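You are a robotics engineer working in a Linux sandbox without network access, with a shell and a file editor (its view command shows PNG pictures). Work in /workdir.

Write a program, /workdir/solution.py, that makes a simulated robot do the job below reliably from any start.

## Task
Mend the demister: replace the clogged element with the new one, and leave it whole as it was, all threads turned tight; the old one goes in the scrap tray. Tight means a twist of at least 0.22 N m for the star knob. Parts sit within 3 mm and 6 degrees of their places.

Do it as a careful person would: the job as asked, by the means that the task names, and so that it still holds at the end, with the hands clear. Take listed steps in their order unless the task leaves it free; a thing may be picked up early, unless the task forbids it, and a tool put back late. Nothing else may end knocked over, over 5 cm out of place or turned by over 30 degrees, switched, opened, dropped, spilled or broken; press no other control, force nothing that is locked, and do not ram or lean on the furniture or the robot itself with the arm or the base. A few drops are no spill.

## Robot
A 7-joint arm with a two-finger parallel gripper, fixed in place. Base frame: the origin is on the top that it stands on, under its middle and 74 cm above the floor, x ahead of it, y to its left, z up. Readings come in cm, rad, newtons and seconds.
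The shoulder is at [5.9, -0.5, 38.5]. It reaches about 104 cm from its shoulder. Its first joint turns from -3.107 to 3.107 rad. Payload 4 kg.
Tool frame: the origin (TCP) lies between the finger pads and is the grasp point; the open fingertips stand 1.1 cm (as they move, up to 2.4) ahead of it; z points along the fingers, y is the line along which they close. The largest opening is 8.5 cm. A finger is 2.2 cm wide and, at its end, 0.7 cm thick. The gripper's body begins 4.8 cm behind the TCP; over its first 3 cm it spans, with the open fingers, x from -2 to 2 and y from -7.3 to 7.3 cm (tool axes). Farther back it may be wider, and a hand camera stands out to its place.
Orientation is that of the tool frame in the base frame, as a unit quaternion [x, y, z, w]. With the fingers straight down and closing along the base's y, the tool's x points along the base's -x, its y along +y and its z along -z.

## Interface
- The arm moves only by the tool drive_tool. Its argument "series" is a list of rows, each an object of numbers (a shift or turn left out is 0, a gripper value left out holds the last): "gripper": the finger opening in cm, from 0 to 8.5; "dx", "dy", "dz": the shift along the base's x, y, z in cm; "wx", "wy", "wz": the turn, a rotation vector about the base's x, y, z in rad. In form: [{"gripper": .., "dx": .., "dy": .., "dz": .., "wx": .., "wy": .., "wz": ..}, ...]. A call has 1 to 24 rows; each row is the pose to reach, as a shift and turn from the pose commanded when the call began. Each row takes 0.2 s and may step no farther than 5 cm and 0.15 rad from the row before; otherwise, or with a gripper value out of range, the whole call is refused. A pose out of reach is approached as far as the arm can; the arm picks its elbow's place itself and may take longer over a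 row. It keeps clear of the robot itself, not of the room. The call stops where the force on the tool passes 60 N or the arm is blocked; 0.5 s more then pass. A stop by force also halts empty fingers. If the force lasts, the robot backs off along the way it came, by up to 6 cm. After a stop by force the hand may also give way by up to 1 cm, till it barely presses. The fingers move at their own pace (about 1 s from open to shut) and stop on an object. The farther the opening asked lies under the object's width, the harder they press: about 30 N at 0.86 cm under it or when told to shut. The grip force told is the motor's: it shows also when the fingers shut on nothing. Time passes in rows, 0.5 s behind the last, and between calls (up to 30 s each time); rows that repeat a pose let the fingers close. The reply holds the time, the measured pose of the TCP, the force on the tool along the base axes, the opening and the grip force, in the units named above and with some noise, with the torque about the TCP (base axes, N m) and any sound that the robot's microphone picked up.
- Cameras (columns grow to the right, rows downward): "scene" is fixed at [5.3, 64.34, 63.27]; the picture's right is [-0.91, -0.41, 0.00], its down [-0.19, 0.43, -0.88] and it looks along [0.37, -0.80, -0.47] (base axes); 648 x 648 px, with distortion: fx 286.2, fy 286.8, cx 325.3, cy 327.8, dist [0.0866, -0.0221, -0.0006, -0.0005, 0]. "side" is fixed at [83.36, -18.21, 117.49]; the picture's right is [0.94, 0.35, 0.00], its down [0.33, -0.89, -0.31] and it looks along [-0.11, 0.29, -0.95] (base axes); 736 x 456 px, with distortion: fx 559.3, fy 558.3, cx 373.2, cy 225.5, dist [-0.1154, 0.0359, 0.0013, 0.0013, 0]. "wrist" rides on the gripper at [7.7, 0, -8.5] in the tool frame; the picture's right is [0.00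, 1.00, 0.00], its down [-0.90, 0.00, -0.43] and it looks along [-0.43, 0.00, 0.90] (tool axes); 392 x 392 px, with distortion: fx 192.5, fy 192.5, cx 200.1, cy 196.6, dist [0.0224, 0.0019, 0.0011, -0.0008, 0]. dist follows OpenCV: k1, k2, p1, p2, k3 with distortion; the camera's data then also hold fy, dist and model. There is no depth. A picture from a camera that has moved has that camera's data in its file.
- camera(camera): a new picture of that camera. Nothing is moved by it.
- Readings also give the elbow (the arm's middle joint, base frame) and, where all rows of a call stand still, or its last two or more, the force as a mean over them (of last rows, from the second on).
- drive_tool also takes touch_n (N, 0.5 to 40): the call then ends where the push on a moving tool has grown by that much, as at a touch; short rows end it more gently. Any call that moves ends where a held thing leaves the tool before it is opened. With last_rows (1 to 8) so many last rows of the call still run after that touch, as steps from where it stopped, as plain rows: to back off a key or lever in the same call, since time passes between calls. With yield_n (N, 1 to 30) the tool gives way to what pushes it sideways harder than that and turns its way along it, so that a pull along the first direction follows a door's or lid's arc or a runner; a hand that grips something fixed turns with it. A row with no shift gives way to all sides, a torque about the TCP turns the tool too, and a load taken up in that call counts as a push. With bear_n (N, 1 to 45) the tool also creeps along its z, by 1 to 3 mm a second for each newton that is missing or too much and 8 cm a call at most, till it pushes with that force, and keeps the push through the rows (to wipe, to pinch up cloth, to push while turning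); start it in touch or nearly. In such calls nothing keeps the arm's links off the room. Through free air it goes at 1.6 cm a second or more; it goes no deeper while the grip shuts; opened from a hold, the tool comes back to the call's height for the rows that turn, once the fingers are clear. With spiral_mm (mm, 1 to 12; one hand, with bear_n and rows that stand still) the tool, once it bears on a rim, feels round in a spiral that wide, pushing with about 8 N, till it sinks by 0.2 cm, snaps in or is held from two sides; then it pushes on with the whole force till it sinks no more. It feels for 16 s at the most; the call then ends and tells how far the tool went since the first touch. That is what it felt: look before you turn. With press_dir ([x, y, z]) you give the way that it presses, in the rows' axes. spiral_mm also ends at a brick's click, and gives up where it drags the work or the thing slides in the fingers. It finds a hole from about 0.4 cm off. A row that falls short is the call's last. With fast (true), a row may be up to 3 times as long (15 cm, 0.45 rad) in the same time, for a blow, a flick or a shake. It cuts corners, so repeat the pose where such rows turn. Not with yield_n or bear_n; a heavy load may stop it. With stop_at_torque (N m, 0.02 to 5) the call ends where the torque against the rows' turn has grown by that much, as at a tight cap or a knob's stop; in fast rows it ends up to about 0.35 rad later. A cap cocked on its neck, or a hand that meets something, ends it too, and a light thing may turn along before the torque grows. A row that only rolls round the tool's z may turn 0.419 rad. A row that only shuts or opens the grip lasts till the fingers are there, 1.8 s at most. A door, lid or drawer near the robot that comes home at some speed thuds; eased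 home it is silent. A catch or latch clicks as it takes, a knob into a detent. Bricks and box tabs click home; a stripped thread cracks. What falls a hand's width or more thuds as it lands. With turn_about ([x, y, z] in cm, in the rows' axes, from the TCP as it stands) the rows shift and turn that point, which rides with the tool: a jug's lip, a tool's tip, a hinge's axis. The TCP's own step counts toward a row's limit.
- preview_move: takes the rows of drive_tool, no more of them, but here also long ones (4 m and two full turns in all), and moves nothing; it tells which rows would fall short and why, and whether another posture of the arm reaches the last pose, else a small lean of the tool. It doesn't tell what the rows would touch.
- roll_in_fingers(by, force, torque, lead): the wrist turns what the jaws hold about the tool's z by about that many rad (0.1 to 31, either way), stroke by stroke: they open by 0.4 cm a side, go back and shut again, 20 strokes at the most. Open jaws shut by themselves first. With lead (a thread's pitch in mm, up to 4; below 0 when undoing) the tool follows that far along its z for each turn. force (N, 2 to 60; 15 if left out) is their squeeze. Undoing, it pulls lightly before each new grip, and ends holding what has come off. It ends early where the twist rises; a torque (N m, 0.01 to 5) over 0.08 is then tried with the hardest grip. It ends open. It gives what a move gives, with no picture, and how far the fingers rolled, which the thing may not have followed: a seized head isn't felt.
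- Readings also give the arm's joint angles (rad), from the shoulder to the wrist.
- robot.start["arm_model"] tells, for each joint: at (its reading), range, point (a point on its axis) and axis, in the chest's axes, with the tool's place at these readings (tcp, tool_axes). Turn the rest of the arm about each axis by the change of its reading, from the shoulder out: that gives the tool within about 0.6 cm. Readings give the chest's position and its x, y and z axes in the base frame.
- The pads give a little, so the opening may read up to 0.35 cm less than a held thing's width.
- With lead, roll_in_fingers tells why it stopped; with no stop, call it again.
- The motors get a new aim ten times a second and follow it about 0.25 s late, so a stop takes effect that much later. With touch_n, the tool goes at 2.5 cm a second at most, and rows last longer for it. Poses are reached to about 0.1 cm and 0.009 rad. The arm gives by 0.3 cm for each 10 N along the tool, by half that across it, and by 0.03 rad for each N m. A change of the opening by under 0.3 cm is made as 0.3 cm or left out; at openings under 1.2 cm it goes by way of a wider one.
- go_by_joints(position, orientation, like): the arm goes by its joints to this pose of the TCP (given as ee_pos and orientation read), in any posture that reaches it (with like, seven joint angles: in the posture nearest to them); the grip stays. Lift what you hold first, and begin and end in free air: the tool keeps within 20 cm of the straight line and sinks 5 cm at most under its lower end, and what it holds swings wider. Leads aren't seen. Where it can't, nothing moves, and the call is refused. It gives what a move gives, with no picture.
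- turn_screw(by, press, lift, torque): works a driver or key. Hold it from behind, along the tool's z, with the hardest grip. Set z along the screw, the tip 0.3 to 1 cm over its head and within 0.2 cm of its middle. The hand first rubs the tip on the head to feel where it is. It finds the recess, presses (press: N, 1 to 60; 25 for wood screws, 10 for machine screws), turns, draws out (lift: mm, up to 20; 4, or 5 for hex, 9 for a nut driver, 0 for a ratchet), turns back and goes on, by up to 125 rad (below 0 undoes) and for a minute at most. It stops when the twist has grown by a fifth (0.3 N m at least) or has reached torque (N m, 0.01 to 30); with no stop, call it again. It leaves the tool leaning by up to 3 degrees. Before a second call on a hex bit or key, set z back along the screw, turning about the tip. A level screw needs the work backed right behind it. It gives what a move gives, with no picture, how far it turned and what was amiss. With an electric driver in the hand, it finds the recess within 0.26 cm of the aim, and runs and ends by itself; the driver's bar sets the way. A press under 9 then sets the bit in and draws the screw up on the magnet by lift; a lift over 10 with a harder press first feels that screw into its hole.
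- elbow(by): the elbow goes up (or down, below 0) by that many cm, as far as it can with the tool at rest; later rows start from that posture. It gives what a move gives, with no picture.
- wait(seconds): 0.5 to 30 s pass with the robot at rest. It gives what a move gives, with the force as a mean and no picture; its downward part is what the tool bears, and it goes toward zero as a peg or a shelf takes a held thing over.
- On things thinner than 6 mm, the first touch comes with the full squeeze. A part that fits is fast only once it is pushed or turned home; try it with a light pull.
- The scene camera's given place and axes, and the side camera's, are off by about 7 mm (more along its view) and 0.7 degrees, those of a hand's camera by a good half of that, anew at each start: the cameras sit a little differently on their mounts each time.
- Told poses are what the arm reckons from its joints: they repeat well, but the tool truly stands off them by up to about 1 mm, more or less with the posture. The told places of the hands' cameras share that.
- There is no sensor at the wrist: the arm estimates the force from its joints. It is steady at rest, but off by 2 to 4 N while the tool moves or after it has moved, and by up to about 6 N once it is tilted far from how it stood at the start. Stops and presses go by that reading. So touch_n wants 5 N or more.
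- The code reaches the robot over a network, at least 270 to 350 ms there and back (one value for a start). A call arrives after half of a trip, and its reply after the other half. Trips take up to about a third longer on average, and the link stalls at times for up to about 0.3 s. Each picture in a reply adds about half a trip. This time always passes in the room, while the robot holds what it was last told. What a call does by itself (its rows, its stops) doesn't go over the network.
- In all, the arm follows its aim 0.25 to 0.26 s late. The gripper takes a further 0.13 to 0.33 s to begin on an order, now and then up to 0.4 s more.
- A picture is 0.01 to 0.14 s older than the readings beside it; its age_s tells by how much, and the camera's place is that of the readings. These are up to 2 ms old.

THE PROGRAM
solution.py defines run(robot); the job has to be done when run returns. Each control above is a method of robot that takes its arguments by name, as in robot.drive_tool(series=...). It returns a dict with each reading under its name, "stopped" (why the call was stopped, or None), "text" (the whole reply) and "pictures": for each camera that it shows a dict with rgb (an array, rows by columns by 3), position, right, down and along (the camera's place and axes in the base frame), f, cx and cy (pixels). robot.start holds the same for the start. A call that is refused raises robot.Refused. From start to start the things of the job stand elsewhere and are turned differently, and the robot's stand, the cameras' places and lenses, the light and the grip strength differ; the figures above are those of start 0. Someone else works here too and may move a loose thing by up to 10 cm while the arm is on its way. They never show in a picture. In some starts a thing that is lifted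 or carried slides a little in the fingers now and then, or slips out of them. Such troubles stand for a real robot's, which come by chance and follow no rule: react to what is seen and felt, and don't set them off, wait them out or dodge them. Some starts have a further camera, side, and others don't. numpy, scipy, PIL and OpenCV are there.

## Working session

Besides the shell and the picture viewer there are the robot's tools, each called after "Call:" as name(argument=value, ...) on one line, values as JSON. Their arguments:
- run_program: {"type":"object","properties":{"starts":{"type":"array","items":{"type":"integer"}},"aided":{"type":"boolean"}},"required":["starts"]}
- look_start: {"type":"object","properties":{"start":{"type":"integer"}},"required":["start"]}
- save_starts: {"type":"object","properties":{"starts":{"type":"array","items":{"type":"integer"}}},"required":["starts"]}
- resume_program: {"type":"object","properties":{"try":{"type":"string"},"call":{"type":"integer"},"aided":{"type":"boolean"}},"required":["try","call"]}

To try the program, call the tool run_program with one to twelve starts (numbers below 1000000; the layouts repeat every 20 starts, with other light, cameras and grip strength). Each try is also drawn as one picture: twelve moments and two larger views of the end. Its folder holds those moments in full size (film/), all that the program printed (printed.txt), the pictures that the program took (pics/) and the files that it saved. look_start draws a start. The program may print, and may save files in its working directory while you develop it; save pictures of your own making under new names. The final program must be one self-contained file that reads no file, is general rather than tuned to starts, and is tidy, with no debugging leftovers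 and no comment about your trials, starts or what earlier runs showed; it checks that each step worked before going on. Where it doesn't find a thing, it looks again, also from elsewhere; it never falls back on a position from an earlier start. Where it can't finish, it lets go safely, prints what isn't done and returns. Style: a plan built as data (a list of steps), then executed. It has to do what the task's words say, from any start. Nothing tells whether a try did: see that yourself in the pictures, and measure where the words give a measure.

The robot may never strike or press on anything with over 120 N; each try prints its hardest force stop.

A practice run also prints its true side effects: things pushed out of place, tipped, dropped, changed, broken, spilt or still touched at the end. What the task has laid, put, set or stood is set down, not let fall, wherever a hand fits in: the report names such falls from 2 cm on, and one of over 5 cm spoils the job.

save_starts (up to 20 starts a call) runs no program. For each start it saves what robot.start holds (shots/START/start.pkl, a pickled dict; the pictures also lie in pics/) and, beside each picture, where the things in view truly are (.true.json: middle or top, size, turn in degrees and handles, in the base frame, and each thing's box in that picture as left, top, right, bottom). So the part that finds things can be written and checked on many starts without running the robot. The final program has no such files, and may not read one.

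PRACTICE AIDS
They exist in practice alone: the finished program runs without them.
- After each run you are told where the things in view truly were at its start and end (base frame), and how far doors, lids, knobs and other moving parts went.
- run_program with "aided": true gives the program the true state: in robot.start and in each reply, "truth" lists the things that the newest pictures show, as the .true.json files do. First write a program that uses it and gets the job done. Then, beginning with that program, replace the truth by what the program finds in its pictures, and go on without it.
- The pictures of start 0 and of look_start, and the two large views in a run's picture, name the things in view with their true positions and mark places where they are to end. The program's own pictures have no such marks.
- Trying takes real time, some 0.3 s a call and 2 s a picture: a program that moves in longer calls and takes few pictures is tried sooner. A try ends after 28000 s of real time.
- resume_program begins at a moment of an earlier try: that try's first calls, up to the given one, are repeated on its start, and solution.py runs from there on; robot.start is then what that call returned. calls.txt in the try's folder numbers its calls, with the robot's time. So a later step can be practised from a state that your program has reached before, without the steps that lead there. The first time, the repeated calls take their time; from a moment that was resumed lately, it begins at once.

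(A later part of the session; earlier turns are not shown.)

```bash
cd /workdir/dev; ls; cat build.sh; wc -l p*.py; cat p1_head.py
```

```text
build.sh
cal.pkl
cal0.py
ds.py
e1.py
e2.py
e3.py
e4.py
e5.py
e6.py
e7.py
e8.py
mont.py
p1_head.py
p2_view.py
p3_fit.py
p4_world.py
p5_arm.py
p6_job.py
t1.py
t10.py
t11.py
t12.py
t13.py
t2.py
t3.py
t4.py
t5.py
t6.py
t7.py
t8.py
t9.py
tail_dev.py
tail_fault.py
tail_x1.py
tail_x2.py
tr.sh
vis.py
vv.py
xlib.py
#!/bin/bash
cd /workdir/dev; cat p1_head.py p2_view.py p3_fit.py p4_world.py p5_arm.py p6_job.py "$@" > ../solution.py; python3 -m pyflakes ../solution.py 2>/dev/null; python3 -m py_compile ../solution.py; wc -l ../solution.py
  213 p1_head.py
  179 p2_view.py
  182 p3_fit.py
  254 p4_world.py
   92 p5_arm.py
  488 p6_job.py
 1408 total
"""Mend the demister: strip it, scrap the clogged element and rebuild it round the new one.

Lengths are in cm and angles in rad, in the base frame unless said otherwise.

A part's pose is the place of its middle followed by a rotation vector. A hand pose is
[x, y, z, yaw, lean]: the TCP, the heading of the side that carries the camera, and how far the
wrist leans toward that side. The fingers close along a level line in every hand pose.
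"""
from dataclasses import dataclass
from functools import cached_property, lru_cache
from itertools import product

import cv2
import numpy as np
from scipy import ndimage
from scipy.optimize import least_squares
from scipy.spatial.transform import Rotation, Slerp


class Mishap(Exception):
    """Something did not go as planned; the step is begun again from what can be seen."""


# ---------------------------------------------------------------- the things of the job

@dataclass(frozen=True, eq=False)
class Part:
    """A round part, described from its foot up."""
    name: str
    colour: str
    body: tuple        # stacked cylinders: (radius, bottom, top)
    bores: tuple       # rims of holes: (radius, height)
    rests: tuple       # tilts at which it can lie on a flat top, in degrees
    pinches: tuple     # heights at which the pads can take it; the first is that of the upright grip
    hold: float        # height of the TCP over its foot in the upright grip
    seat: float        # height of its foot in the demister
    halfway: float = 0.0   # tilt at which it is put down on its way back from upside down
    lobes: int = 0

    @property
    def height(self):
        return self.body[-1][2]

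    @property
    def radius(self):
        return max(radius for radius, _, _ in self.body)

    def width_at(self, height):
        return next(2 * radius for radius, _, top in self.body if height <= top)

    def rest_height(self, tilt):
        """Height of its middle over the top that it lies on."""
        return np.max([r * abs(np.sin(tilt)) - (z - self.height / 2) * np.cos(tilt)
                       for r, bottom, top in self.body for z in (bottom, top)], 0)


KNOB = Part("star knob", "dark", ((1.05, 0, 1.6), (2.1, 1.6, 2.6)), ((0.45, 0),), (0, 55, 90, 180),
            pinches=(2.1,), hold=2.55, seat=14.3, halfway=1.4, lobes=8)
HOOD = Part("hood", "yellow", ((2.96, 0, 8.1), (1.56, 8.1, 9.7)), ((0.47, 9.7),), (0, 90, 180),
            pinches=(5.5, 3.0), hold=6.7, seat=4.6, halfway=1.57)
DISC = Part("baffle disc", "pale", ((2.28, 0, 0.42), (1.06, 0.42, 1.6)), ((0.45, 0), (0.45, 1.6)), (0, 133, 180),
            pinches=(1.1, 0.2), hold=2.85, seat=10.6, halfway=1.22)
OLD, NEW = (Part(name, colour, ((2.3, 0, 6.0),), ((0.95, 0), (0.95, 6.0)), (0, 90),
                 pinches=(4.0, 3.0), hold=6.45, seat=4.6)
            for name, colour in (("clogged element", "brown"), ("new element", "pale")))

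LOBE_DEPTH = 0.26
VENTS, VENT_RING, VENT_HEIGHT = 12, 2.237, 12.8       # the dark squares on the mounted hood
STUD_RADIUS, STUD_TOP, THREAD_PITCH_MM = 0.4, 15.6, 1.25
BODY_RADIUS, BODY_TOP = 3.2, 4.4
CUP_RADIUS, CUP_TOP = 3.6, 5.2
PLATE_SIZE, PLATE_TOP = (13.0, 10.0), 0.6
PIPE_SIZE, PIPE_TOP = (13.0, 3.6), 4.3
TRAY_SIZE, TRAY_RIM, TRAY_FLOOR = (15.0, 12.0), 4.0, 0.4
UNDOING_TORQUE = 1.0                                   # N m
TIGHTENING_TORQUES = (0.4,) * 6 + (0.32,) * 2          # the last for pads that slip; tight is 0.22 N m

SHOULDER = np.array([6.0, 0.0, 38.5])
UPPER_ARM, FOREARM, WRIST_TO_TCP = 42.1, 31.4, 31.0

MAP_HALF = 110           # maps have a cell for each square cm, this far each way from the robot
CELLS = np.moveaxis(np.mgrid[-MAP_HALF:MAP_HALF + 1, -MAP_HALF:MAP_HALF + 1], 0, -1).astype(float)


# ---------------------------------------------------------------- geometry

def wrap(angle):
    return (angle + np.pi) % (2 * np.pi) - np.pi


def bearing(angle):
    """Level unit vectors [x, y] with these headings."""
    return np.stack([np.cos(angle), np.sin(angle)], -1)


def apart(first, second):
    """Level distance between points."""
    return np.linalg.norm(np.asarray(first)[..., :2] - np.asarray(second)[..., :2], axis=-1)


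def azimuth(points):
    """Heading of points as seen from the shoulder."""
    return np.arctan2(points[..., 1] - SHOULDER[1], points[..., 0] - SHOULDER[0])


def ring(radius, z, count):
    angles = np.arange(count) * 2 * np.pi / count
    return np.c_[np.reshape(radius, (-1, 1)) * bearing(angles), np.full(count, z)]


def slab(place, size, top):
    """The corners of a box that stands on the bench at place [x, y, yaw]."""
    along, across = bearing(place[2]) * size[0] / 2, bearing(place[2] + np.pi / 2) * size[1] / 2
    return np.array([[*(place[:2] + a * along + b * across), z] for a, b, z in product((-1, 1), (-1, 1), (0, top))])


def axes_of(pose):
    return Rotation.from_rotvec(np.array(pose[..., 3:])).as_matrix()


def tilt_of(pose):
    return np.arccos(np.clip(axes_of(pose)[..., 2, 2], -1, 1))


def foot_of(part, pose):
    """Height of the part's lowest point."""
    return pose[..., 2] - part.rest_height(tilt_of(pose))


def placed(points, pose):
    """Points of a part's own frame in the base frame, for one pose or for many."""
    return points @ np.swapaxes(axes_of(pose), -1, -2) + pose[..., None, :3]


def resting(part, xy, floor=0.0, tilt=0.0, heading=0.0):
    """The pose of a part that rests at the height floor, its top leaning by tilt toward heading."""
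    turn = Rotation.from_euler("ZY", [heading, tilt]).as_rotvec()
    return np.r_[xy[:2], floor + part.rest_height(tilt), turn]


def hulls(part, pose, margin=0.0):
    """For each cylinder of the part in this pose, points that span it."""
    half = part.height / 2
    return [placed(np.r_[ring(r + margin, bottom - half - margin, 20), ring(r + margin, top - half + margin, 20)], pose)
            for r, bottom, top in part.body]


def within(part, pose, points, margin):
    """Which points lie in the part, or less than margin outside it."""
    local = (points - pose[:3]) @ axes_of(pose)
    out, up = np.hypot(local[..., 0], local[..., 1]), local[..., 2] + part.height / 2
    return np.any([(out < r + margin) & (up > bottom - margin) & (up < top + margin)
                   for r, bottom, top in part.body], 0)


def hand_axes(hands):
    angles = np.stack([hands[..., 3], hands[..., 4], np.full(hands.shape[:-1], np.pi)], -1)
    return Rotation.from_euler("ZYX", angles).as_matrix()


def carried(points, hands):
    """Points of the tool frame in the base frame, for one hand pose or for many."""
    return points @ np.swapaxes(hand_axes(hands), -1, -2) + hands[..., None, :3]


def fingertip(gap):
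    """How far the fingertips stand ahead of the TCP at this opening."""
    return 2.4 - 1.3 * (np.clip(gap, 0, 8.5) / 8.5) ** 2.4


def hand_boxes(gap):
    """The hand as boxes (x range, y range, z range) in the tool frame, nearest the tips first."""
    tip, half = fingertip(gap), gap / 2
    finger = [((-1.1, 1.1), (half, half + 0.8), (tip - 1.8, tip)),
              ((-1.1, 1.1), (half, half + 1.4), (tip - 3.7, tip - 1.8)),
              ((-1.4, 1.4), (half, half + 2.2), (tip - 5.0, tip - 3.7)),
              ((-1.9, 1.9), (half, max(half + 3.0, 5.6)), (-10.0, tip - 5.0))]
    mirrored = [(x, (-y[1], -y[0]), z) for x, y, z in finger]
    return finger + mirrored + [
        ((-2.0, 2.0), (-4.5, 4.5), (-7.8, -4.8)),         # palm
        ((-3.8, 3.8), (-3.8, 3.8), (-14.0, -7.8)),        # body
        ((-5.7, -3.5), (-2.0, 2.0), (-12.5, -7.8)),       # connector
        ((3.8, 10.2), (-1.5, 1.5), (-12.0, -7.9)),        # camera and bracket
        ((3.0, 9.5), (-4.6, 4.6), (-17.0, -13.0)),        # wrist housing
        ((-4.3, 4.3), (-4.3, 4.3), (-34.0, -14.0))]       # wrist


def box_points(box, spacing):
    """Points on the faces of a box."""
    ticks = [np.linspace(lo, hi, int(np.ceil((hi - lo) / spacing)) + 1) for lo, hi in box]
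    points = np.stack(np.meshgrid(*ticks, indexing="ij"), -1).reshape(-1, 3)
    return points[(points == points.min(0)).any(1) | (points == points.max(0)).any(1)]


@lru_cache(None)
def hand_points(gap):
    """Points on the hand in the tool frame, closer together toward the tips."""
    return np.concatenate([box_points(box, 1.2 if box[2][1] > -5 else 2.5) for box in hand_boxes(gap)])


def strain(hands):
    """How awkward these hand poses are for the arm; infinite where it cannot take them."""
    fingers = hand_axes(hands)[..., 2]
    wrist = hands[..., :3] - WRIST_TO_TCP * fingers - SHOULDER
    span, out = np.linalg.norm(wrist, axis=-1), np.hypot(wrist[..., 0], wrist[..., 1])
    bend = np.arccos(np.clip((FOREARM ** 2 + span ** 2 - UPPER_ARM ** 2) / (2 * FOREARM * span), -1, 1))
    slope = np.arctan2(wrist[..., 2], out) - bend
    forearm = np.concatenate([wrist[..., :2] * (np.cos(slope) / out)[..., None], np.sin(slope)[..., None]], -1)
    kink = np.arccos(np.clip((forearm * fingers).sum(-1), -1, 1))
    twist = abs(hands[..., 3] - azimuth(hands))
    possible = (span < 71.5) & (out > 22) & (apart(hands, SHOULDER) > 21) & (twist < 2.6) & (kink < 1.95)
    cost = 0.3 * np.maximum(span - 66, 0) + 0.2 * twist ** 2 + 10 * np.maximum(0.35 - kink, 0) * abs(hands[..., 4])
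    return np.where(possible, cost, np.inf)
```

```bash
cd /workdir/dev; cat p4_world.py p5_arm.py
```

```text
# ---------------------------------------------------------------- the map of the bench

def on_map(grid, points):
    """The values of a map under points."""
    index = np.clip(np.round(points[..., :2]).astype(int) + MAP_HALF, 0, 2 * MAP_HALF)
    return grid[index[..., 0], index[..., 1]]


def footprint(points):
    """Mask of the cells under a convex set of points."""
    mask = np.zeros(CELLS.shape[:2], np.uint8)
    cv2.fillConvexPoly(mask, cv2.convexHull(np.round((points[:, 1::-1] + MAP_HALF) * 8).astype(np.int32)), 1, shift=3)
    return mask > 0


def disk(radius):
    return (apart(CELLS, [0, 0]) <= radius + 0.3)[(slice(MAP_HALF - radius, MAP_HALF + radius + 1),) * 2]


def widened(heights, radius):
    return cv2.dilate(heights, disk(radius).astype(np.uint8))


def fit_rectangle(votes, size):
    """The place [x, y, yaw] of the rectangle that gathers most of a map's votes, and their mean in it."""
    offsets = CELLS[(slice(MAP_HALF - 11, MAP_HALF + 12),) * 2]
    fits = []
    for yaw in np.arange(0, np.pi, np.pi / 45):
        kernel = ramp(abs(offsets @ bearing(yaw)) - size[0] / 2, 0.5, -0.5) \
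            * ramp(abs(offsets @ bearing(yaw + np.pi / 2)) - size[1] / 2, 0.5, -0.5)
        gathered = cv2.filter2D(votes.astype(np.float32), -1, kernel / kernel.sum())
        fits.append((np.r_[CELLS.reshape(-1, 2)[gathered.argmax()], yaw], gathered.max()))
    return best_first(fits)[0]


class World:
    """What is known of the bench and of the things on it."""

    UNKNOWN_HEIGHT = 28.0      # taken for whatever is neither bare bench nor a thing of the job

    def __init__(self):
        self.axis = None       # [x, y] of the stud
        self.plate = None      # [x, y, yaw] of the demister's base plate
        self.tray = None       # [x, y, yaw]
        self.poses = {}        # of the parts whose places are known
        self.last_seen = {}    # [x, y] of the parts, to begin a search at
        self.open = np.zeros(CELLS.shape[:2], bool)        # nothing unknown stood here when it was first seen
        self.doubtful = np.zeros(CELLS.shape[:2], bool)    # something unknown showed here lately

    def note(self, part, pose):
        self.poses[part], self.last_seen[part] = pose, pose[:2]

    def forget(self, part, near=None):
        self.poses.pop(part, None)
        if near is not None:
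            self.last_seen[part] = near[:2]

    def on_stud(self, part, pose):
        return apart(pose, self.axis) < 1.5 and foot_of(part, pose) > CUP_TOP - 1.5

    def tray_cells(self, inset):
        if self.tray is None:
            return np.zeros(CELLS.shape[:2], bool)
        offsets = CELLS - self.tray[:2]
        return (abs(offsets @ bearing(self.tray[2])) < TRAY_SIZE[0] / 2 - inset) \
            & (abs(offsets @ bearing(self.tray[2] + np.pi / 2)) < TRAY_SIZE[1] / 2 - inset)

    def floors(self):
        """Map of the heights at which a loose part would rest."""
        return PLATE_TOP * footprint(slab(self.plate, PLATE_SIZE, 0)) + TRAY_FLOOR * self.tray_cells(0)

    def demister(self):
        """Convex solids of what is fixed in the demister; the pipe is taken to stand out both ways."""
        return [slab(self.plate, PLATE_SIZE, 2 * PLATE_TOP), slab(self.plate, PIPE_SIZE, PIPE_TOP)] + [
            np.r_[ring(radius, 0, 16), ring(radius, top, 16)] + [*self.axis, 0]
            for radius, top in ((CUP_RADIUS, CUP_TOP), (STUD_RADIUS, STUD_TOP))]

    def parts(self, without=None, margin=0.0):
        return [hull for part, pose in self.poses.items() if part is not without for hull in hulls(part, pose, margin)]

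    def heights(self, without=None):
        """Map of how high things stand."""
        unknown = ndimage.binary_opening(~self.open, disk(1))
        heights = self.UNKNOWN_HEIGHT * unknown
        if self.plate is not None:
            heights = np.maximum(heights, np.where(self.tray_cells(1.0), TRAY_FLOOR, TRAY_RIM * self.tray_cells(-0.3)))
            for solid in self.demister() + self.parts(without):
                heights = np.maximum(heights, footprint(solid) * solid[:, 2].max())
        return heights.astype(np.float32)

    def absorb(self, view):
        """Take in where a view shows bare bench, and where it shows something that is not known."""
        low = [slab(self.plate, np.add(PLATE_SIZE, 2), PIPE_TOP)]
        low += [slab(self.tray, np.add(TRAY_SIZE, 3), TRAY_RIM)] if self.tray is not None else []
        low += [hull for part, pose in self.poses.items() if not self.on_stud(part, pose) for hull in hulls(part, pose, 0.8)]
        known = view.cover(low)
        bare = view.from_above(np.maximum(view.colours["bench"], known), 0) > 0.5
        strange = view.from_above((view.colours["bench"] < 0.5) & ~known
                                  & ~view.cover(self.demister() + self.parts(margin=0.8)), 0) > 0.5
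        self.doubtful = self.open & (self.doubtful & ~bare | ndimage.binary_opening(strange, disk(2)))
        self.open |= bare

    def find_plate(self, views):
        bare = np.max([view.from_above(view.colours["bench"], PLATE_TOP) for view in views], 0)
        place, _ = fit_rectangle((1 - 2 * bare) * (apart(CELLS, self.axis) < 8.5), PLATE_SIZE)
        self.plate = np.r_[self.axis, place[2]]

    def find_tray(self, views, hidden=()):
        """Whether the views show enough of the tray to place it."""
        red = shown = 0
        for view in views:
            free = ~view.cover(hidden)
            red += view.from_above(np.maximum(view.colours["red"], view.colours["brown"]) * free, TRAY_RIM - 1)
            shown += view.from_above(free, TRAY_RIM - 1)
        place, share = fit_rectangle((2 * red - shown) / np.maximum(shown, 1), TRAY_SIZE)
        if share > 0.45:
            self.tray = place
        return share > 0.45

    def may_hold_parts(self):
        """Mask of the cells where a loose part could lie: the bench, with its small islands."""
        return ndimage.binary_closing(self.open, disk(6)) & (apart(CELLS, self.axis) > CUP_RADIUS)


# ---------------------------------------------------------------- planning the hand's poses

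def crowding(hands, gap, heights):
    """How much the hand is in the way of things, or near them, in each pose."""
    points = carried(hand_points(gap), hands)
    cost = 0.0
    for radius, weight in ((0, 4.0), (1, 1.5), (2, 0.5), (4, 0.15)):
        depth = np.clip(on_map(widened(heights, radius), points) - points[..., 2], 0, 2)
        cost += weight * (depth.max(-1) + 20 * depth.mean(-1))
    return cost


def route(start, goal, points, heights, margin):
    """Hand poses from over start to over goal, as low as keeps these tool points clear of everything."""
    ends = np.array([[apart(hand, SHOULDER), azimuth(hand), hand[3] - azimuth(hand), hand[4]] for hand in (start, goal)])
    count = int(max(abs(ends[1] - ends[0]) @ [1, ends[:, 0].max(), 10, 15] / 1.5, 1)) + 1
    shares = np.linspace(0, 1, count)
    skyline, routes = widened(heights, 3), []
    for bulge in (0, -6, 6, -12, 12) if apart(start, goal) > 10 else (0,):
        reach, heading, twist, lean = (ends[0] + shares[:, None] * (ends[1] - ends[0])).T
        hands = np.c_[SHOULDER[:2] + (reach + bulge * np.sin(np.pi * shares))[:, None] * bearing(heading),
                      np.zeros(count), heading + twist, lean]
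        swept = carried(points, hands)
        least = ndimage.maximum_filter1d((on_map(skyline, swept) - swept[..., 2]).max(1) + margin, 3)
        hands[:, 2] = np.minimum(np.maximum.accumulate(least), np.maximum.accumulate(least[::-1])[::-1])
        routes.append((hands, -hands[:, 2].mean() - 0.3 * abs(bulge) - 30 * np.isinf(strain(hands)).mean()))
    return best_first(routes)[0][0]


@dataclass
class Grip:
    """A way to take a part, and the lean at which the hand is to put it down again."""
    hand: np.ndarray
    width: float
    final_lean: float = 0.0
    upright: bool = False

    @property
    def opening(self):
        return min(self.width + 2.6, 8.5)


def facing(xy, yaws):
    """These headings as yaws that the wrist can reach at a place."""
    return azimuth(xy) + wrap(yaws - azimuth(xy))


TWISTS = np.linspace(-2.4, 2.4, 17)


def upright_grips(part, pose):
    """Grips from straight above on a part that stands, with their costs."""
    tcp = placed(np.array([[0, 0, part.hold - part.height / 2]]), pose)[0]
    return [(Grip(np.r_[tcp, azimuth(tcp) + twist, 0], part.width_at(part.pinches[0]), upright=True), 0.0)
            for twist in TWISTS]


def leaning_grips(part, pose, righting):
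    """Grips with the hand leaning in the plane in which the part leans, with their costs.

    The hand rights the part by changing its lean between taking it and putting it down.
    """
    top, tilt = axes_of(pose)[:, 2], tilt_of(pose)
    if np.sin(tilt) < 0.09:
        ways = list(product(azimuth(pose) + TWISTS, (1, -1) if tilt > 1 else (1,)))
    else:
        ways = list(zip(facing(pose, np.arctan2(top[1], top[0]) + np.array([0, np.pi])), (1, -1)))
    aims = [(tilt, 25.0 if righting and tilt > 0.1 else 0.0)]
    if righting and tilt > 0.1:
        aims.append((part.halfway if tilt > 2.1 else 0.0, 0.0))
    grips = []
    for (yaw, side), pinch in product(ways, part.pinches):
        width = part.width_at(pinch)
        shut = hand_points(width + 0.4)
        leans, depths = (grid.ravel() for grid in np.meshgrid(np.arange(-13, 14) * 0.087, [2.2, 1.5, 1.0, 0.6]))
        hands = np.c_[np.zeros((len(leans), 3)), np.full(len(leans), yaw), leans]
        hands[:, :3] = pose[:3] + top * (pinch - part.height / 2) \
            - hand_axes(hands)[..., 2] * (fingertip(width) - depths)[:, None]
        points = carried(shut, hands)
        clear = (points[..., 2].min(1) > 0.15) & ~np.any(
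            [within(part, pose, points + [0, 0, rise], 0.15).any(1) for rise in (0, 1.5)], 0)
        ahead, over = (points[..., :2] - pose[:2]) @ bearing(yaw), points[..., 2] - pose[2]
        for aim, cost in aims:
            turn = side * (aim - tilt)
            lowest = (over * np.cos(turn) - ahead * np.sin(turn)).min(1) + part.rest_height(aim)
            for hand, depth in zip(*(values[clear & (lowest > 0.15) & (abs(leans + turn) < 1.2)]
                                     for values in (hands, depths))):
                grips.append((Grip(hand, width, hand[4] + turn),
                              cost + 6 + 3 * (hand[4] ** 2 + (hand[4] + turn) ** 2) + (2.2 - depth) ** 2))
    return grips


def plan_grip(world, part, pose, righting=True):
    """The best grip on a part in this pose."""
    grips = upright_grips(part, pose) if tilt_of(pose) < 0.1 else []
    if not (grips and world.on_stud(part, pose)):
        grips += leaning_grips(part, pose, righting)
        if part in (OLD, NEW) and tilt_of(pose) > 1:       # both ends of an element are alike
            flipped = Rotation.from_rotvec(np.array(pose[3:])) * Rotation.from_rotvec([np.pi, 0, 0])
            grips += leaning_grips(part, np.r_[pose[:3], flipped.as_rotvec()], righting)
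    hands = np.reshape([grip.hand for grip, _ in grips], (-1, 5))
    if len(hands):
        costs = [cost for _, cost in grips] + np.maximum(strain(hands), strain(hands + [0, 0, 7, 0, 0]))
        heights = world.heights(without=part)
        for opening in {grip.opening for grip, _ in grips}:
            chosen = np.isfinite(costs) & [grip.opening == opening for grip, _ in grips]
            if chosen.any():
                costs[chosen] += crowding(hands[chosen], opening, heights)
        if np.isfinite(costs.min()):
            return grips[costs.argmin()][0]
    raise Mishap(f"the {part.name} lies where the hand cannot take it")


def parking_spots(world, origin):
    """Free places on the bench, near the demister and near origin, with their costs."""
    room = ndimage.distance_transform_edt((world.heights() == 0) & ~world.doubtful)
    reach = apart(CELLS, SHOULDER)
    costs = 0.1 * (apart(CELLS, origin) + apart(CELLS, world.axis)) + 0.15 * np.maximum(12 - room, 0) ** 2 \
        + 0.5 * np.maximum(abs(reach - 51) - 12, 0)
    chosen = (room > 4) & (costs == ndimage.minimum_filter(costs, 3)) & (reach < 69)
    order = np.argsort(costs[chosen])[:12]
    return CELLS[chosen][order], costs[chosen][order]


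def tray_spots(world):
    """Places in the tray that keep an element off its walls, with their costs."""
    spots = CELLS[world.tray_cells(4.0)]
    return spots, 0.5 * apart(spots, world.tray)


# ---------------------------------------------------------------- the arm

class Arm:
    """The robot's controls, in terms of hand poses. A stop is a pair: the TCP's position and its turn."""

    def __init__(self, robot):
        self.robot = robot
        self.read(robot.start)

    def read(self, reply):
        self.position, self.turn = np.array(reply["ee_pos"], float), Rotation.from_quat(reply["orientation"])
        self.aim = self.position, self.turn        # the stop last commanded, from which rows count
        self.gap, self.push = reply["finger_gap"], reply["wrist_force"][2]
        self.rolled = reply.get("fingers rolled", np.nan)
        yaw, lean, _ = self.turn.as_euler("ZYX")
        wound = azimuth(self.position) + reply["joint angles"][6]
        self.hand = np.r_[self.position, wound + wrap(yaw - wound), lean]

    def call(self, control, **arguments):
        """Work a control of the robot; returns why it stopped, or an empty text."""
        try:
            reply = getattr(self.robot, control)(**arguments)
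        except self.robot.Refused as refusal:
            raise Mishap(f"the robot refused a move: {refusal}") from None
        self.read(reply)
        stopped = reply["stopped"] or ""
        if "left the tool" in stopped:
            raise Mishap("it slipped out of the fingers")
        return stopped

    def short_of(self, stop):
        """How far the tool is from a stop, a tenth of a rad counting as 1 cm."""
        return max(np.linalg.norm(stop[0] - self.position), 10 * (stop[1] * self.turn.inv()).magnitude())

    def drive(self, stops, **options):
        shifts = [np.r_[position - self.aim[0], (turn * self.aim[1].inv()).as_rotvec()] for position, turn in stops]
        rows = [dict(zip(("dx", "dy", "dz", "wx", "wy", "wz"), shift.tolist())) for shift in shifts]
        stopped = self.call("drive_tool", series=rows, **options)
        if not stopped and self.short_of(stops[-1]) < 0.17:
            self.aim = stops[-1]
        return stopped

    def follow(self, hands, pace=1.0):
        """Pass through hand poses at pace cm a row, and come to rest at the last."""
        hands = np.reshape(hands, (-1, 5))
        positions = np.r_[[self.aim[0]], hands[:, :3]]
        turns = Rotation.from_matrix(np.r_[[self.aim[1].as_matrix()], hand_axes(hands)])
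        spans = np.maximum(np.linalg.norm(np.diff(positions, axis=0), axis=1) / pace,
                           (turns[1:] * turns[:-1].inv()).magnitude() / 0.11)
        times = np.r_[0, np.cumsum(spans + 1e-6)]
        ticks = np.linspace(0, times[-1], int(times[-1]) + 2)[1:]
        stops = list(zip(np.array([np.interp(ticks, times, values) for values in positions.T]).T,
                         Slerp(times, turns)(ticks)))
        for first in range(0, len(stops), 22):
            stretch = stops[first:first + 22]
            stopped = self.drive(stretch + stretch[-1:] * 2)
            if not stopped and 0.17 < self.short_of(stretch[-1]) < 1.4:
                stopped = self.drive(stretch[-1:] * 3)
            if stopped or self.short_of(stretch[-1]) > 0.6:
                raise Mishap(f"the arm did not get where it was sent ({stopped or 'out of reach'})")

    def rise(self, by):
        self.follow(self.hand + [0, 0, by, 0, 0], 2.0)

    def feel_down(self, z):
        """Go straight down to the height z; returns whether a touch ended it."""
        for _ in range(6):
            position, turn = self.aim
            drop = min(position[2] - z, 8.0)
            if drop < 0.05:
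                break
            steps = np.linspace(0, drop, int(drop / 0.35) + 2)[1:]
            if self.drive([(position - [0, 0, step], turn) for step in steps], touch_n=6.0):
                return True
        return False

    def feel_round(self, width):
        """Bear on what is under the load and seek its hole in a spiral of that width, in mm."""
        self.call("drive_tool", series=[{}] * 2, bear_n=10, spiral_mm=width)
        position, turn = self.aim
        self.drive([(position + [0, 0, np.clip(0.03 * (self.push - 3), 0, 0.4)], turn)] * 2)

    def roll(self, way, torque):
        """One spell of turning the knob on (way 1) or off (way -1); returns why it stopped."""
        return self.call("roll_in_fingers", by=31.0 * way, lead=THREAD_PITCH_MM * way, force=20, torque=torque)

    def set_gap(self, gap):
        aim = self.aim
        self.call("drive_tool", series=[{"gripper": float(gap)}])
        self.aim = aim
```

```bash
cd /workdir/dev; cat p6_job.py
```

```text
# ---------------------------------------------------------------- the job

SURE, LIKELY, FAINT, TRACE = 0.76, 0.55, 0.4, 0.2      # scores of a fit
LOOKING_HEIGHT, SURVEY_HEIGHT = 22.0, 42.0


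@dataclass
class Load:
    """A part in the fingers; middle and turn are given in the tool frame."""
    part: Part
    grip: Grip
    middle: np.ndarray
    turn: Rotation

    def pose(self, hand):
        axes = Rotation.from_matrix(hand_axes(hand))
        return np.r_[hand[:3] + axes.apply(self.middle), (axes * self.turn).as_rotvec()]

    def hand_for(self, xy, foot, yaw, lean):
        """The hand pose that brings the part's middle over xy and its lowest point to the height foot."""
        hand = np.array([0, 0, 0, yaw, lean], float)
        pose = self.pose(hand)
        hand[:3] = np.r_[xy - pose[:2], foot - foot_of(self.part, pose)]
        return hand

    def points(self):
        return np.concatenate(hulls(self.part, np.r_[self.middle, self.turn.as_rotvec()]))


class Job:
    """The steps of the job, and the skills that they are made of."""

    def __init__(self, robot):
        self.robot, self.arm, self.world = robot, Arm(robot), World()
        self.mount, self.tint = np.zeros(6), None
        self.survey = []
        self.load = None
        self.scrapped = False

    # ------------------------------------------------------------ getting about and looking

    def look(self, camera="wrist"):
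        picture = self.robot.camera(camera=camera)["pictures"][camera]
        if camera != "wrist":
            return View(picture)
        return View(picture, self.mount, self.tint, (self.arm.position, self.arm.turn.as_matrix(), self.arm.gap))

    def travel(self, goal):
        """Go to a hand pose, or to as near over it as is safe: low and slowly with a load, else high."""
        heights, points = self.world.heights(), hand_points(round(self.arm.gap, 1))
        if self.load:
            heights = np.maximum(heights, self.world.doubtful * np.float32(HOOD.height))
            hands = route(self.arm.hand, goal, np.r_[points, self.load.points()], heights, 3.0)
        else:
            hands = route(self.arm.hand, goal, points, heights, 2.5)
        last = hands[-1].copy()
        last[2] = max(last[2], goal[2])
        if not self.load:
            hands[:, 2] = np.maximum(hands[:, 2], max(self.arm.hand[2], last[2], 15.0))
        self.arm.follow(np.r_[hands, [last]], 2.0 if self.load else 4.0)

    def look_from(self, hands):
        views = []
        for hand in hands:
            self.travel(hand)
            views.append(self.look())
        return views

    def look_round(self, xy):
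        """Four wide views from high over a place."""
        heading = azimuth(xy)
        over = SHOULDER[:2] + np.clip(apart(xy, SHOULDER), 36, 58) * bearing(heading)
        first = np.copysign(1, self.arm.hand[3] - azimuth(self.arm.hand))
        return self.look_from(np.r_[over, SURVEY_HEIGHT, heading + first * twist, 0] for twist in (2.2, 0.75, -0.75, -2.2))

    def look_at(self, xy, height=LOOKING_HEIGHT):
        """Two close views of a place, from its left and its right."""
        far = float(ramp(apart(xy, SHOULDER), 60, 80))
        reach = np.clip(apart(xy, SHOULDER), 34, 64 + 12 * far)
        first = np.copysign(7 / reach, azimuth(self.arm.hand) - azimuth(xy))
        return self.look_from(np.r_[SHOULDER[:2] + reach * bearing(heading), height, heading, -0.35 * far]
                              for heading in (azimuth(xy) + first, azimuth(xy) - first))

    def lookouts(self):
        """Places round the demister to search from."""
        places = self.world.axis + ring(30, 0, 8)[:, :2]
        return [xy for xy in places if on_map(self.world.open, xy) and apart(xy, SHOULDER) > 25]

    # ------------------------------------------------------------ finding the loose things

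    def fits(self, part, views, near=None):
        """Poses of a part that the views suggest, on the bench or on the stud, the best first."""
        world = self.world
        evidence = Evidence(part, views, world.parts(without=part, margin=0.3), world.axis)
        allowed = world.may_hold_parts()
        spots = list(evidence.spots(allowed, 6))
        if near is not None:
            spots += list(evidence.spots(allowed & (apart(CELLS, near) < 12), 3)) + [near]
        fits = evidence.search(np.unique(np.reshape(spots, (-1, 2)), axis=0), world.floors())
        if fits:
            freed, score = evidence.refine(fits[0][0], (0.3, 0.3, 0.3), (0.2, 0.2, 0.2), 20)
            if score > fits[0][1] + 0.06:
                fits[0] = freed, score
        return best_first(fits + [fit_on_stud(part, views, world.axis)])

    def leads(self, part):
        """Places where a part may be, found by looking ever farther afield."""
        if part in self.world.last_seen:
            yield self.world.last_seen[part]
        for xy in [None] + self.lookouts():
            views = self.look_round(self.world.axis) if xy is None else self.look_at(xy, 32.0)
            for view in views:
                self.world.absorb(view)
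            yield from (pose[:2] for pose, score in self.fits(part, views) if score > FAINT)

    def locate(self, part):
        """The pose of a part; it is searched for unless it is known."""
        if part in self.world.poses:
            return self.world.poses[part]
        self.arm.set_gap(8.5)
        best, visited = (None, LIKELY, None), []
        for xy in self.leads(part):
            for _ in range(3):
                if any(apart(xy, other) < 3 for other in visited):
                    break
                visited.append(xy)
                views = self.look_at(xy)
                pose, score = self.fits(part, views, xy)[0]
                if apart(pose, xy) < 10 and score > best[1]:
                    best = pose, score, views
                if best[1] > SURE or score < FAINT:
                    break
                xy = pose[:2]
            if best[1] > SURE:
                break
        pose, _, views = best
        if pose is None:
            raise Mishap(f"the {part.name} is nowhere to be seen")
        self.world.note(part, pose)
        for view in views:
            self.world.absorb(view)
        return pose

    def confirm(self, part):
        """Check by a new picture that a part lies where it is thought to, and correct its pose."""
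        known, view = self.world.poses[part], self.look()
        evidence = Evidence(part, [view])
        pose, score = best_first(evidence.refine(evidence.along(known, [0])[0], (spread, spread, 0))
                                 for spread in (0.2, 0.8))[0]
        if score < (TRACE if apart(known, self.world.axis) < 9 else FAINT) or apart(pose, known) > 0.6:
            self.world.forget(part)
            raise Mishap(f"the {part.name} is not where it was")
        self.world.note(part, pose)
        self.world.absorb(view)
        return pose

    def locate_tray(self):
        places = [self.world.tray[:2]] if self.world.tray is not None else []
        for xy in places + self.lookouts():
            for _ in range(2):
                views = self.look_at(xy, 26.0)
                if not self.world.find_tray(views):
                    break
                if apart(self.world.tray, xy) < 6:
                    for view in views:
                        self.world.absorb(view)
                    return
                xy = self.world.tray[:2]
        raise Mishap("the scrap tray is nowhere to be seen")

    # ------------------------------------------------------------ taking and putting down

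    def reach_for(self, part, grip):
        """Bring the open fingers round a part, making sure twice on the way that it is still there."""
        planned = self.world.poses[part]
        if abs(self.arm.gap - grip.opening) > 0.3:
            self.arm.set_gap(grip.opening)
        self.travel(grip.hand)
        hand = grip.hand + np.r_[(self.confirm(part) - planned)[:2], 0, 0, 0]
        self.arm.follow(np.r_[hand[:2], self.arm.hand[2], hand[3:]])
        for _ in range(3):
            if not self.arm.feel_down(hand[2]) or self.arm.hand[2] < hand[2] + 0.3:
                break
            self.arm.rise(0.4)
        else:
            self.world.forget(part)
            raise Mishap(f"the hand met something on its way down to the {part.name}")
        closer = grip.hand + np.r_[(self.confirm(part) - planned)[:2], 0, 0, 0]
        if apart(closer, hand) > 0.12:
            self.arm.follow(closer)

    def take(self, part, grip):
        self.reach_for(part, grip)
        pose, back = self.world.poses[part], self.arm.turn.inv()
        load = Load(part, grip, back.apply(pose[:3] - self.arm.position) * [1, 0, 1],
                    back * Rotation.from_rotvec(np.array(pose[3:])))
        self.world.forget(part)
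        if part is KNOB and self.world.on_stud(part, pose):
            self.unscrew()
        else:
            self.arm.set_gap(0)
        if abs(self.arm.gap - grip.width) > 0.5:
            raise Mishap(f"the fingers did not close on the {part.name}")
        self.load = load

    def unscrew(self):
        """Turn the knob off its thread, and keep hold of it."""
        for _ in range(6):
            stopped = self.arm.roll(-1, UNDOING_TORQUE)
            if "come off" in stopped:
                return
            if stopped:
                break
        raise Mishap(f"the knob does not come off ({stopped or 'no end to the thread'})")

    def tighten(self):
        """Turn the knob on until a further try meets the full torque and hardly moves it."""
        for torque in TIGHTENING_TORQUES:
            stopped = self.arm.roll(1, torque)
            if "rose to the torque" in stopped and abs(self.arm.rolled) < 0.5:
                return
            if stopped and "rose to the torque" not in stopped and "too hard" not in stopped:
                break
        raise Mishap(f"the knob does not come tight ({stopped or 'it keeps turning'})")

    def see_load(self, least):
        """See how far the held part has slid in the fingers; returns the height of its foot, or None."""
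        load = self.load
        evidence = Evidence(load.part, [self.look()])
        pose, _ = evidence.along(load.pose(self.arm.hand), np.arange(-4, 1, 0.1))
        if load.grip.upright:
            pose, score = evidence.refine(pose, (0.02, 0.02, 0.15))
        else:
            pose, score = evidence.refine(pose, (0.5, 0.5, 0.5), (0.1, 0.1, 0.1))
        if score < least:
            return None
        load.middle = self.arm.turn.inv().apply(pose[:3] - self.arm.position) * [1, 0, 1]
        return foot_of(load.part, pose)

    def check_load(self, least):
        foot = self.see_load(least)
        if foot is None:
            raise Mishap(f"the {self.load.part.name} does not sit properly in the fingers")
        return foot

    def best_hand(self, spots, costs, floor):
        """The best hand pose for bringing the load to one of these spots."""
        load, lean = self.load, self.load.grip.final_lean
        if not len(spots):
            raise Mishap(f"there is no room for the {load.part.name}")
        hands = np.array([load.hand_for(xy, floor, azimuth(xy) + twist, lean) for xy in spots for twist in TWISTS])
        twists = hands[:, 3] - azimuth(hands)
        costs = np.repeat(costs, len(TWISTS)) + np.maximum(strain(hands), strain(hands + [0, 0, 7, 0, 0])) \
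            + crowding(hands, load.grip.opening, self.world.heights()) \
            + 0.3 * abs(twists - self.arm.hand[3] + azimuth(self.arm.hand))
        if tilt_of(load.pose(hands[0])) > 0.5:
            costs += 3 * abs(np.cos(twists))       # a part that lies crosswise is easier to right
        if np.isinf(costs.min()):
            raise Mishap(f"the arm cannot put the {load.part.name} down where it belongs")
        return hands[costs.argmin()]

    def set_down(self, hand):
        """Lower the load from over a hand pose until it bears, and let it go."""
        load, contact = self.load, np.inf
        floor = foot_of(load.part, load.pose(hand))
        for _ in range(4):
            if not self.arm.feel_down(hand[2] - 1.0):
                raise Mishap(f"the {load.part.name} found nothing to stand on")
            if self.arm.hand[2] < hand[2] + 0.5 or abs(self.arm.hand[2] - contact) < 0.3:
                break
            contact = self.arm.hand[2]
            self.arm.rise(0.8)
        early = self.arm.hand[2] - hand[2]
        if early > 4.5 or early > 1.0 and (self.see_load(SURE) or floor) > floor + 1.0:
            self.world.doubtful |= apart(CELLS, hand) < 6
            raise Mishap(f"something is in the way of the {load.part.name}")
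        pose = load.pose(self.arm.hand)
        self.release()
        if load.grip.upright:
            self.world.note(load.part, resting(load.part, pose, floor))
            self.confirm(load.part)

    def release(self):
        load, self.load = self.load, None
        self.world.forget(load.part, load.pose(self.arm.hand))
        self.arm.set_gap(load.grip.opening)
        self.arm.rise(8.0)

    def park(self):
        hand = self.best_hand(*parking_spots(self.world, self.arm.hand), 0.0)
        self.travel(hand)
        self.set_down(hand)

    def thread_on(self, depth):
        """Carry the load over the stud and lower it until it bears with its foot at about the height depth."""
        load, part, axis = self.load, self.load.part, self.world.axis
        yaw = self.best_hand([axis], [0.0], depth)[3]
        self.travel(load.hand_for(axis, STUD_TOP + 3.0, yaw, 0))
        self.arm.follow(load.hand_for(axis, self.check_load(FAINT), yaw, 0))
        self.arm.feel_down(max(load.hand_for(axis, depth - 0.6, yaw, 0)[2], STUD_TOP - 5.0))
        for width in (0, 2, 4, 6):
            if width:
                self.arm.feel_round(width)
            if self.check_load(TRACE) < depth + 0.28:
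                return
        raise Mishap(f"the {part.name} does not go home")

    def check_seat(self, part):
        seated = resting(part, self.world.axis, part.seat)
        pose, score = fit_on_stud(part, self.look_at(self.world.axis, 23.0), self.world.axis)
        if score < LIKELY or abs(pose[2] - seated[2]) > 0.28:
            self.world.forget(part, seated)
            raise Mishap(f"the {part.name} is not on its seat")
        self.world.note(part, seated)

    def put_down_here(self):
        self.arm.feel_down(0.0)
        self.release()

    def free_hand(self):
        """After a mishap: put down what is still held, and draw back with open fingers."""
        for put_down in (self.park, self.park, self.park, self.put_down_here):
            try:
                if self.load and abs(self.arm.gap - self.load.grip.width) > 0.8:
                    self.world.forget(self.load.part, self.arm.hand)
                    self.load = None
                    self.arm.call("wait", seconds=3)
                if self.load:
                    part = self.load.part
                    put_down()
                    self.world.forget(part)
                self.arm.set_gap(np.clip(self.arm.gap, 7.0, 8.5))
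                self.arm.rise(max(LOOKING_HEIGHT - self.arm.hand[2], 0.0))
                return
            except Mishap as mishap:
                print(f"  while freeing the hand: {mishap}")

    # ------------------------------------------------------------ the steps

    def hood_leads(self):
        """Views in which to look for the demister, from ever more places."""
        pictures = self.robot.start["pictures"]
        yield [View(picture) for camera, picture in pictures.items() if camera != "wrist"]
        for heading in azimuth(self.arm.hand), 0.0, 0.8, 1.5, -0.8, -1.5:
            views = self.look_round(SHOULDER[:2] + 45 * bearing(heading))
            yield views + [self.look(camera) for camera in pictures if camera != "wrist"]

    def find_demister(self):
        world, self.tint = self.world, None
        for leads in self.hood_leads():
            sightings = best_first(sighting for view in leads for sighting in hood_sightings(view))
            for guess in [xy for xy, share in sightings[:3] if share > 0.35]:
                views = self.look_round(guess)
                seen = [xy for view in views for xy, share in hood_sightings(view) if share > 0.18 and apart(xy, guess) < 10]
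                hood, hood_score = Evidence(HOOD, views).refine(
                    resting(HOOD, np.median(seen or [guess], 0), HOOD.seat), (1, 1, 0))
                knob, knob_score = Evidence(KNOB, views).refine(resting(KNOB, hood, KNOB.seat), (0.5, 0.5, 0))
                if hood_score + knob_score > 0.47:
                    world.axis, self.survey = knob[:2], [(view.picture, view.hand) for view in views]
                    around = np.concatenate([ring(radius, 0, 40) for radius in (12, 16, 20)]) + [*world.axis, 0]
                    self.tint = np.median(np.concatenate([lookup(view.tones, view.project(around)) for view in views]), 0)[:2]
                    return self.map_bench()
        raise Mishap("the demister is nowhere to be seen")

    def map_bench(self):
        world = self.world
        views = [View(picture, self.mount, self.tint, hand) for picture, hand in self.survey]
        for part in (OLD, DISC, HOOD, KNOB):
            world.note(part, resting(part, world.axis, part.seat))
        world.find_plate(views)
        world.find_tray(views)
        for view in views:
            world.absorb(view)
        fits = [fit for fit in self.fits(NEW, views) if not world.on_stud(NEW, fit[0]) and fit[1] > FAINT]
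        if fits:
            world.last_seen[NEW] = fits[0][0][:2]

    def measure_axis(self):
        """Place the stud, and the hand camera on its mount, by the hood's vents as seen from all round."""
        world = self.world
        first = np.copysign(1, self.arm.hand[3] - azimuth(self.arm.hand))
        views = self.look_from(np.r_[world.axis, z, azimuth(world.axis) + first * twist, 0]
                               for twist, z in ((2.2, 25), (1.1, 20), (0, 25), (-1.1, 20), (-2.2, 25), (-2.2, 20), (0, 20)))
        found = calibrate(views, world.axis)
        if found is None:
            raise Mishap("the hood's vents do not show clearly")
        self.mount, world.axis = found
        self.map_bench()

    def set_aside(self, part):
        """Leave a part standing on the bench, where the hand can take it from straight above."""
        for _ in range(6):
            pose = self.locate(part)
            grip = plan_grip(self.world, part, pose)
            if grip.upright and apart(pose, self.world.axis) > 7 and not on_map(self.world.tray_cells(0), pose):
                return grip
            self.take(part, grip)
            self.park()
        raise Mishap(f"the {part.name} will not stand")

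    def scrap(self, part):
        """Leave a part set down in the tray."""
        for _ in range(3):
            pose = self.locate(part)
            if self.scrapped and on_map(self.world.tray_cells(1.5), pose) and foot_of(part, pose) < 1.0:
                return
            self.scrapped = False
            self.locate_tray()
            self.take(part, plan_grip(self.world, part, pose, righting=False))
            for _ in range(3):
                tray = self.world.tray
                hand = self.best_hand(*tray_spots(self.world), TRAY_FLOOR)
                self.travel(hand + [0, 0, TRAY_RIM + 3, 0, 0])
                if not self.world.find_tray([self.look()], hulls(part, self.load.pose(self.arm.hand), 1.0)):
                    self.world.tray = tray
                if apart(self.world.tray, tray) < 2.5:
                    self.world.tray = tray
                    break
            self.set_down(hand)
            self.scrapped = True
            self.locate_tray()
        raise Mishap(f"the {part.name} does not stay in the tray")

    def refit(self, part):
        pose = self.locate(part)
        self.take(part, plan_grip(self.world, part, pose) if self.world.on_stud(part, pose) else self.set_aside(part))
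        self.thread_on(part.seat)
        self.release()
        self.check_seat(part)

    def screw_on(self, part):
        pose = self.locate(part)
        if self.world.on_stud(part, pose):
            self.reach_for(part, plan_grip(self.world, part, pose))
        else:
            self.take(part, self.set_aside(part))
            self.thread_on(STUD_TOP - 0.55)
        self.load = None
        self.world.forget(part, self.world.axis)
        self.tighten()
        self.arm.set_gap(8.5)
        self.arm.rise(6.0)
        self.check_seat(part)

    def check_tray(self, part):
        self.world.forget(part)
        self.scrap(part)

    def stand_clear(self):
        self.travel(np.r_[self.arm.hand[:2], 32.0, self.arm.hand[3:]])


# ---------------------------------------------------------------- the plan

PLAN = [
    ("find the demister", Job.find_demister),
    ("measure where its stud stands", Job.measure_axis),
    ("find the new element", Job.locate, NEW),
    ("unscrew the star knob and set it aside", Job.set_aside, KNOB),
    ("lift off the hood", Job.set_aside, HOOD),
    ("lift off the baffle disc", Job.set_aside, DISC),
    ("put the clogged element in the scrap tray", Job.scrap, OLD),
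    ("fit the new element", Job.refit, NEW),
    ("refit the baffle disc", Job.refit, DISC),
    ("refit the hood", Job.refit, HOOD),
    ("screw the star knob on tight", Job.screw_on, KNOB),
    ("see that the clogged element is still in the tray", Job.check_tray, OLD),
    ("take the hand clear", Job.stand_clear),
]
ATTEMPTS = 7


def run(robot):
    job = Job(robot)
    for index, (title, action, *parts) in enumerate(PLAN):
        for _ in range(ATTEMPTS):
            try:
                action(job, *parts)
                print(f"done: {title}")
                break
            except Mishap as mishap:
                print(f"{title}: {mishap}")
                job.free_hand()
        else:
            print("NOT DONE: " + "; ".join(step[0] for step in PLAN[index:]))
            return
```

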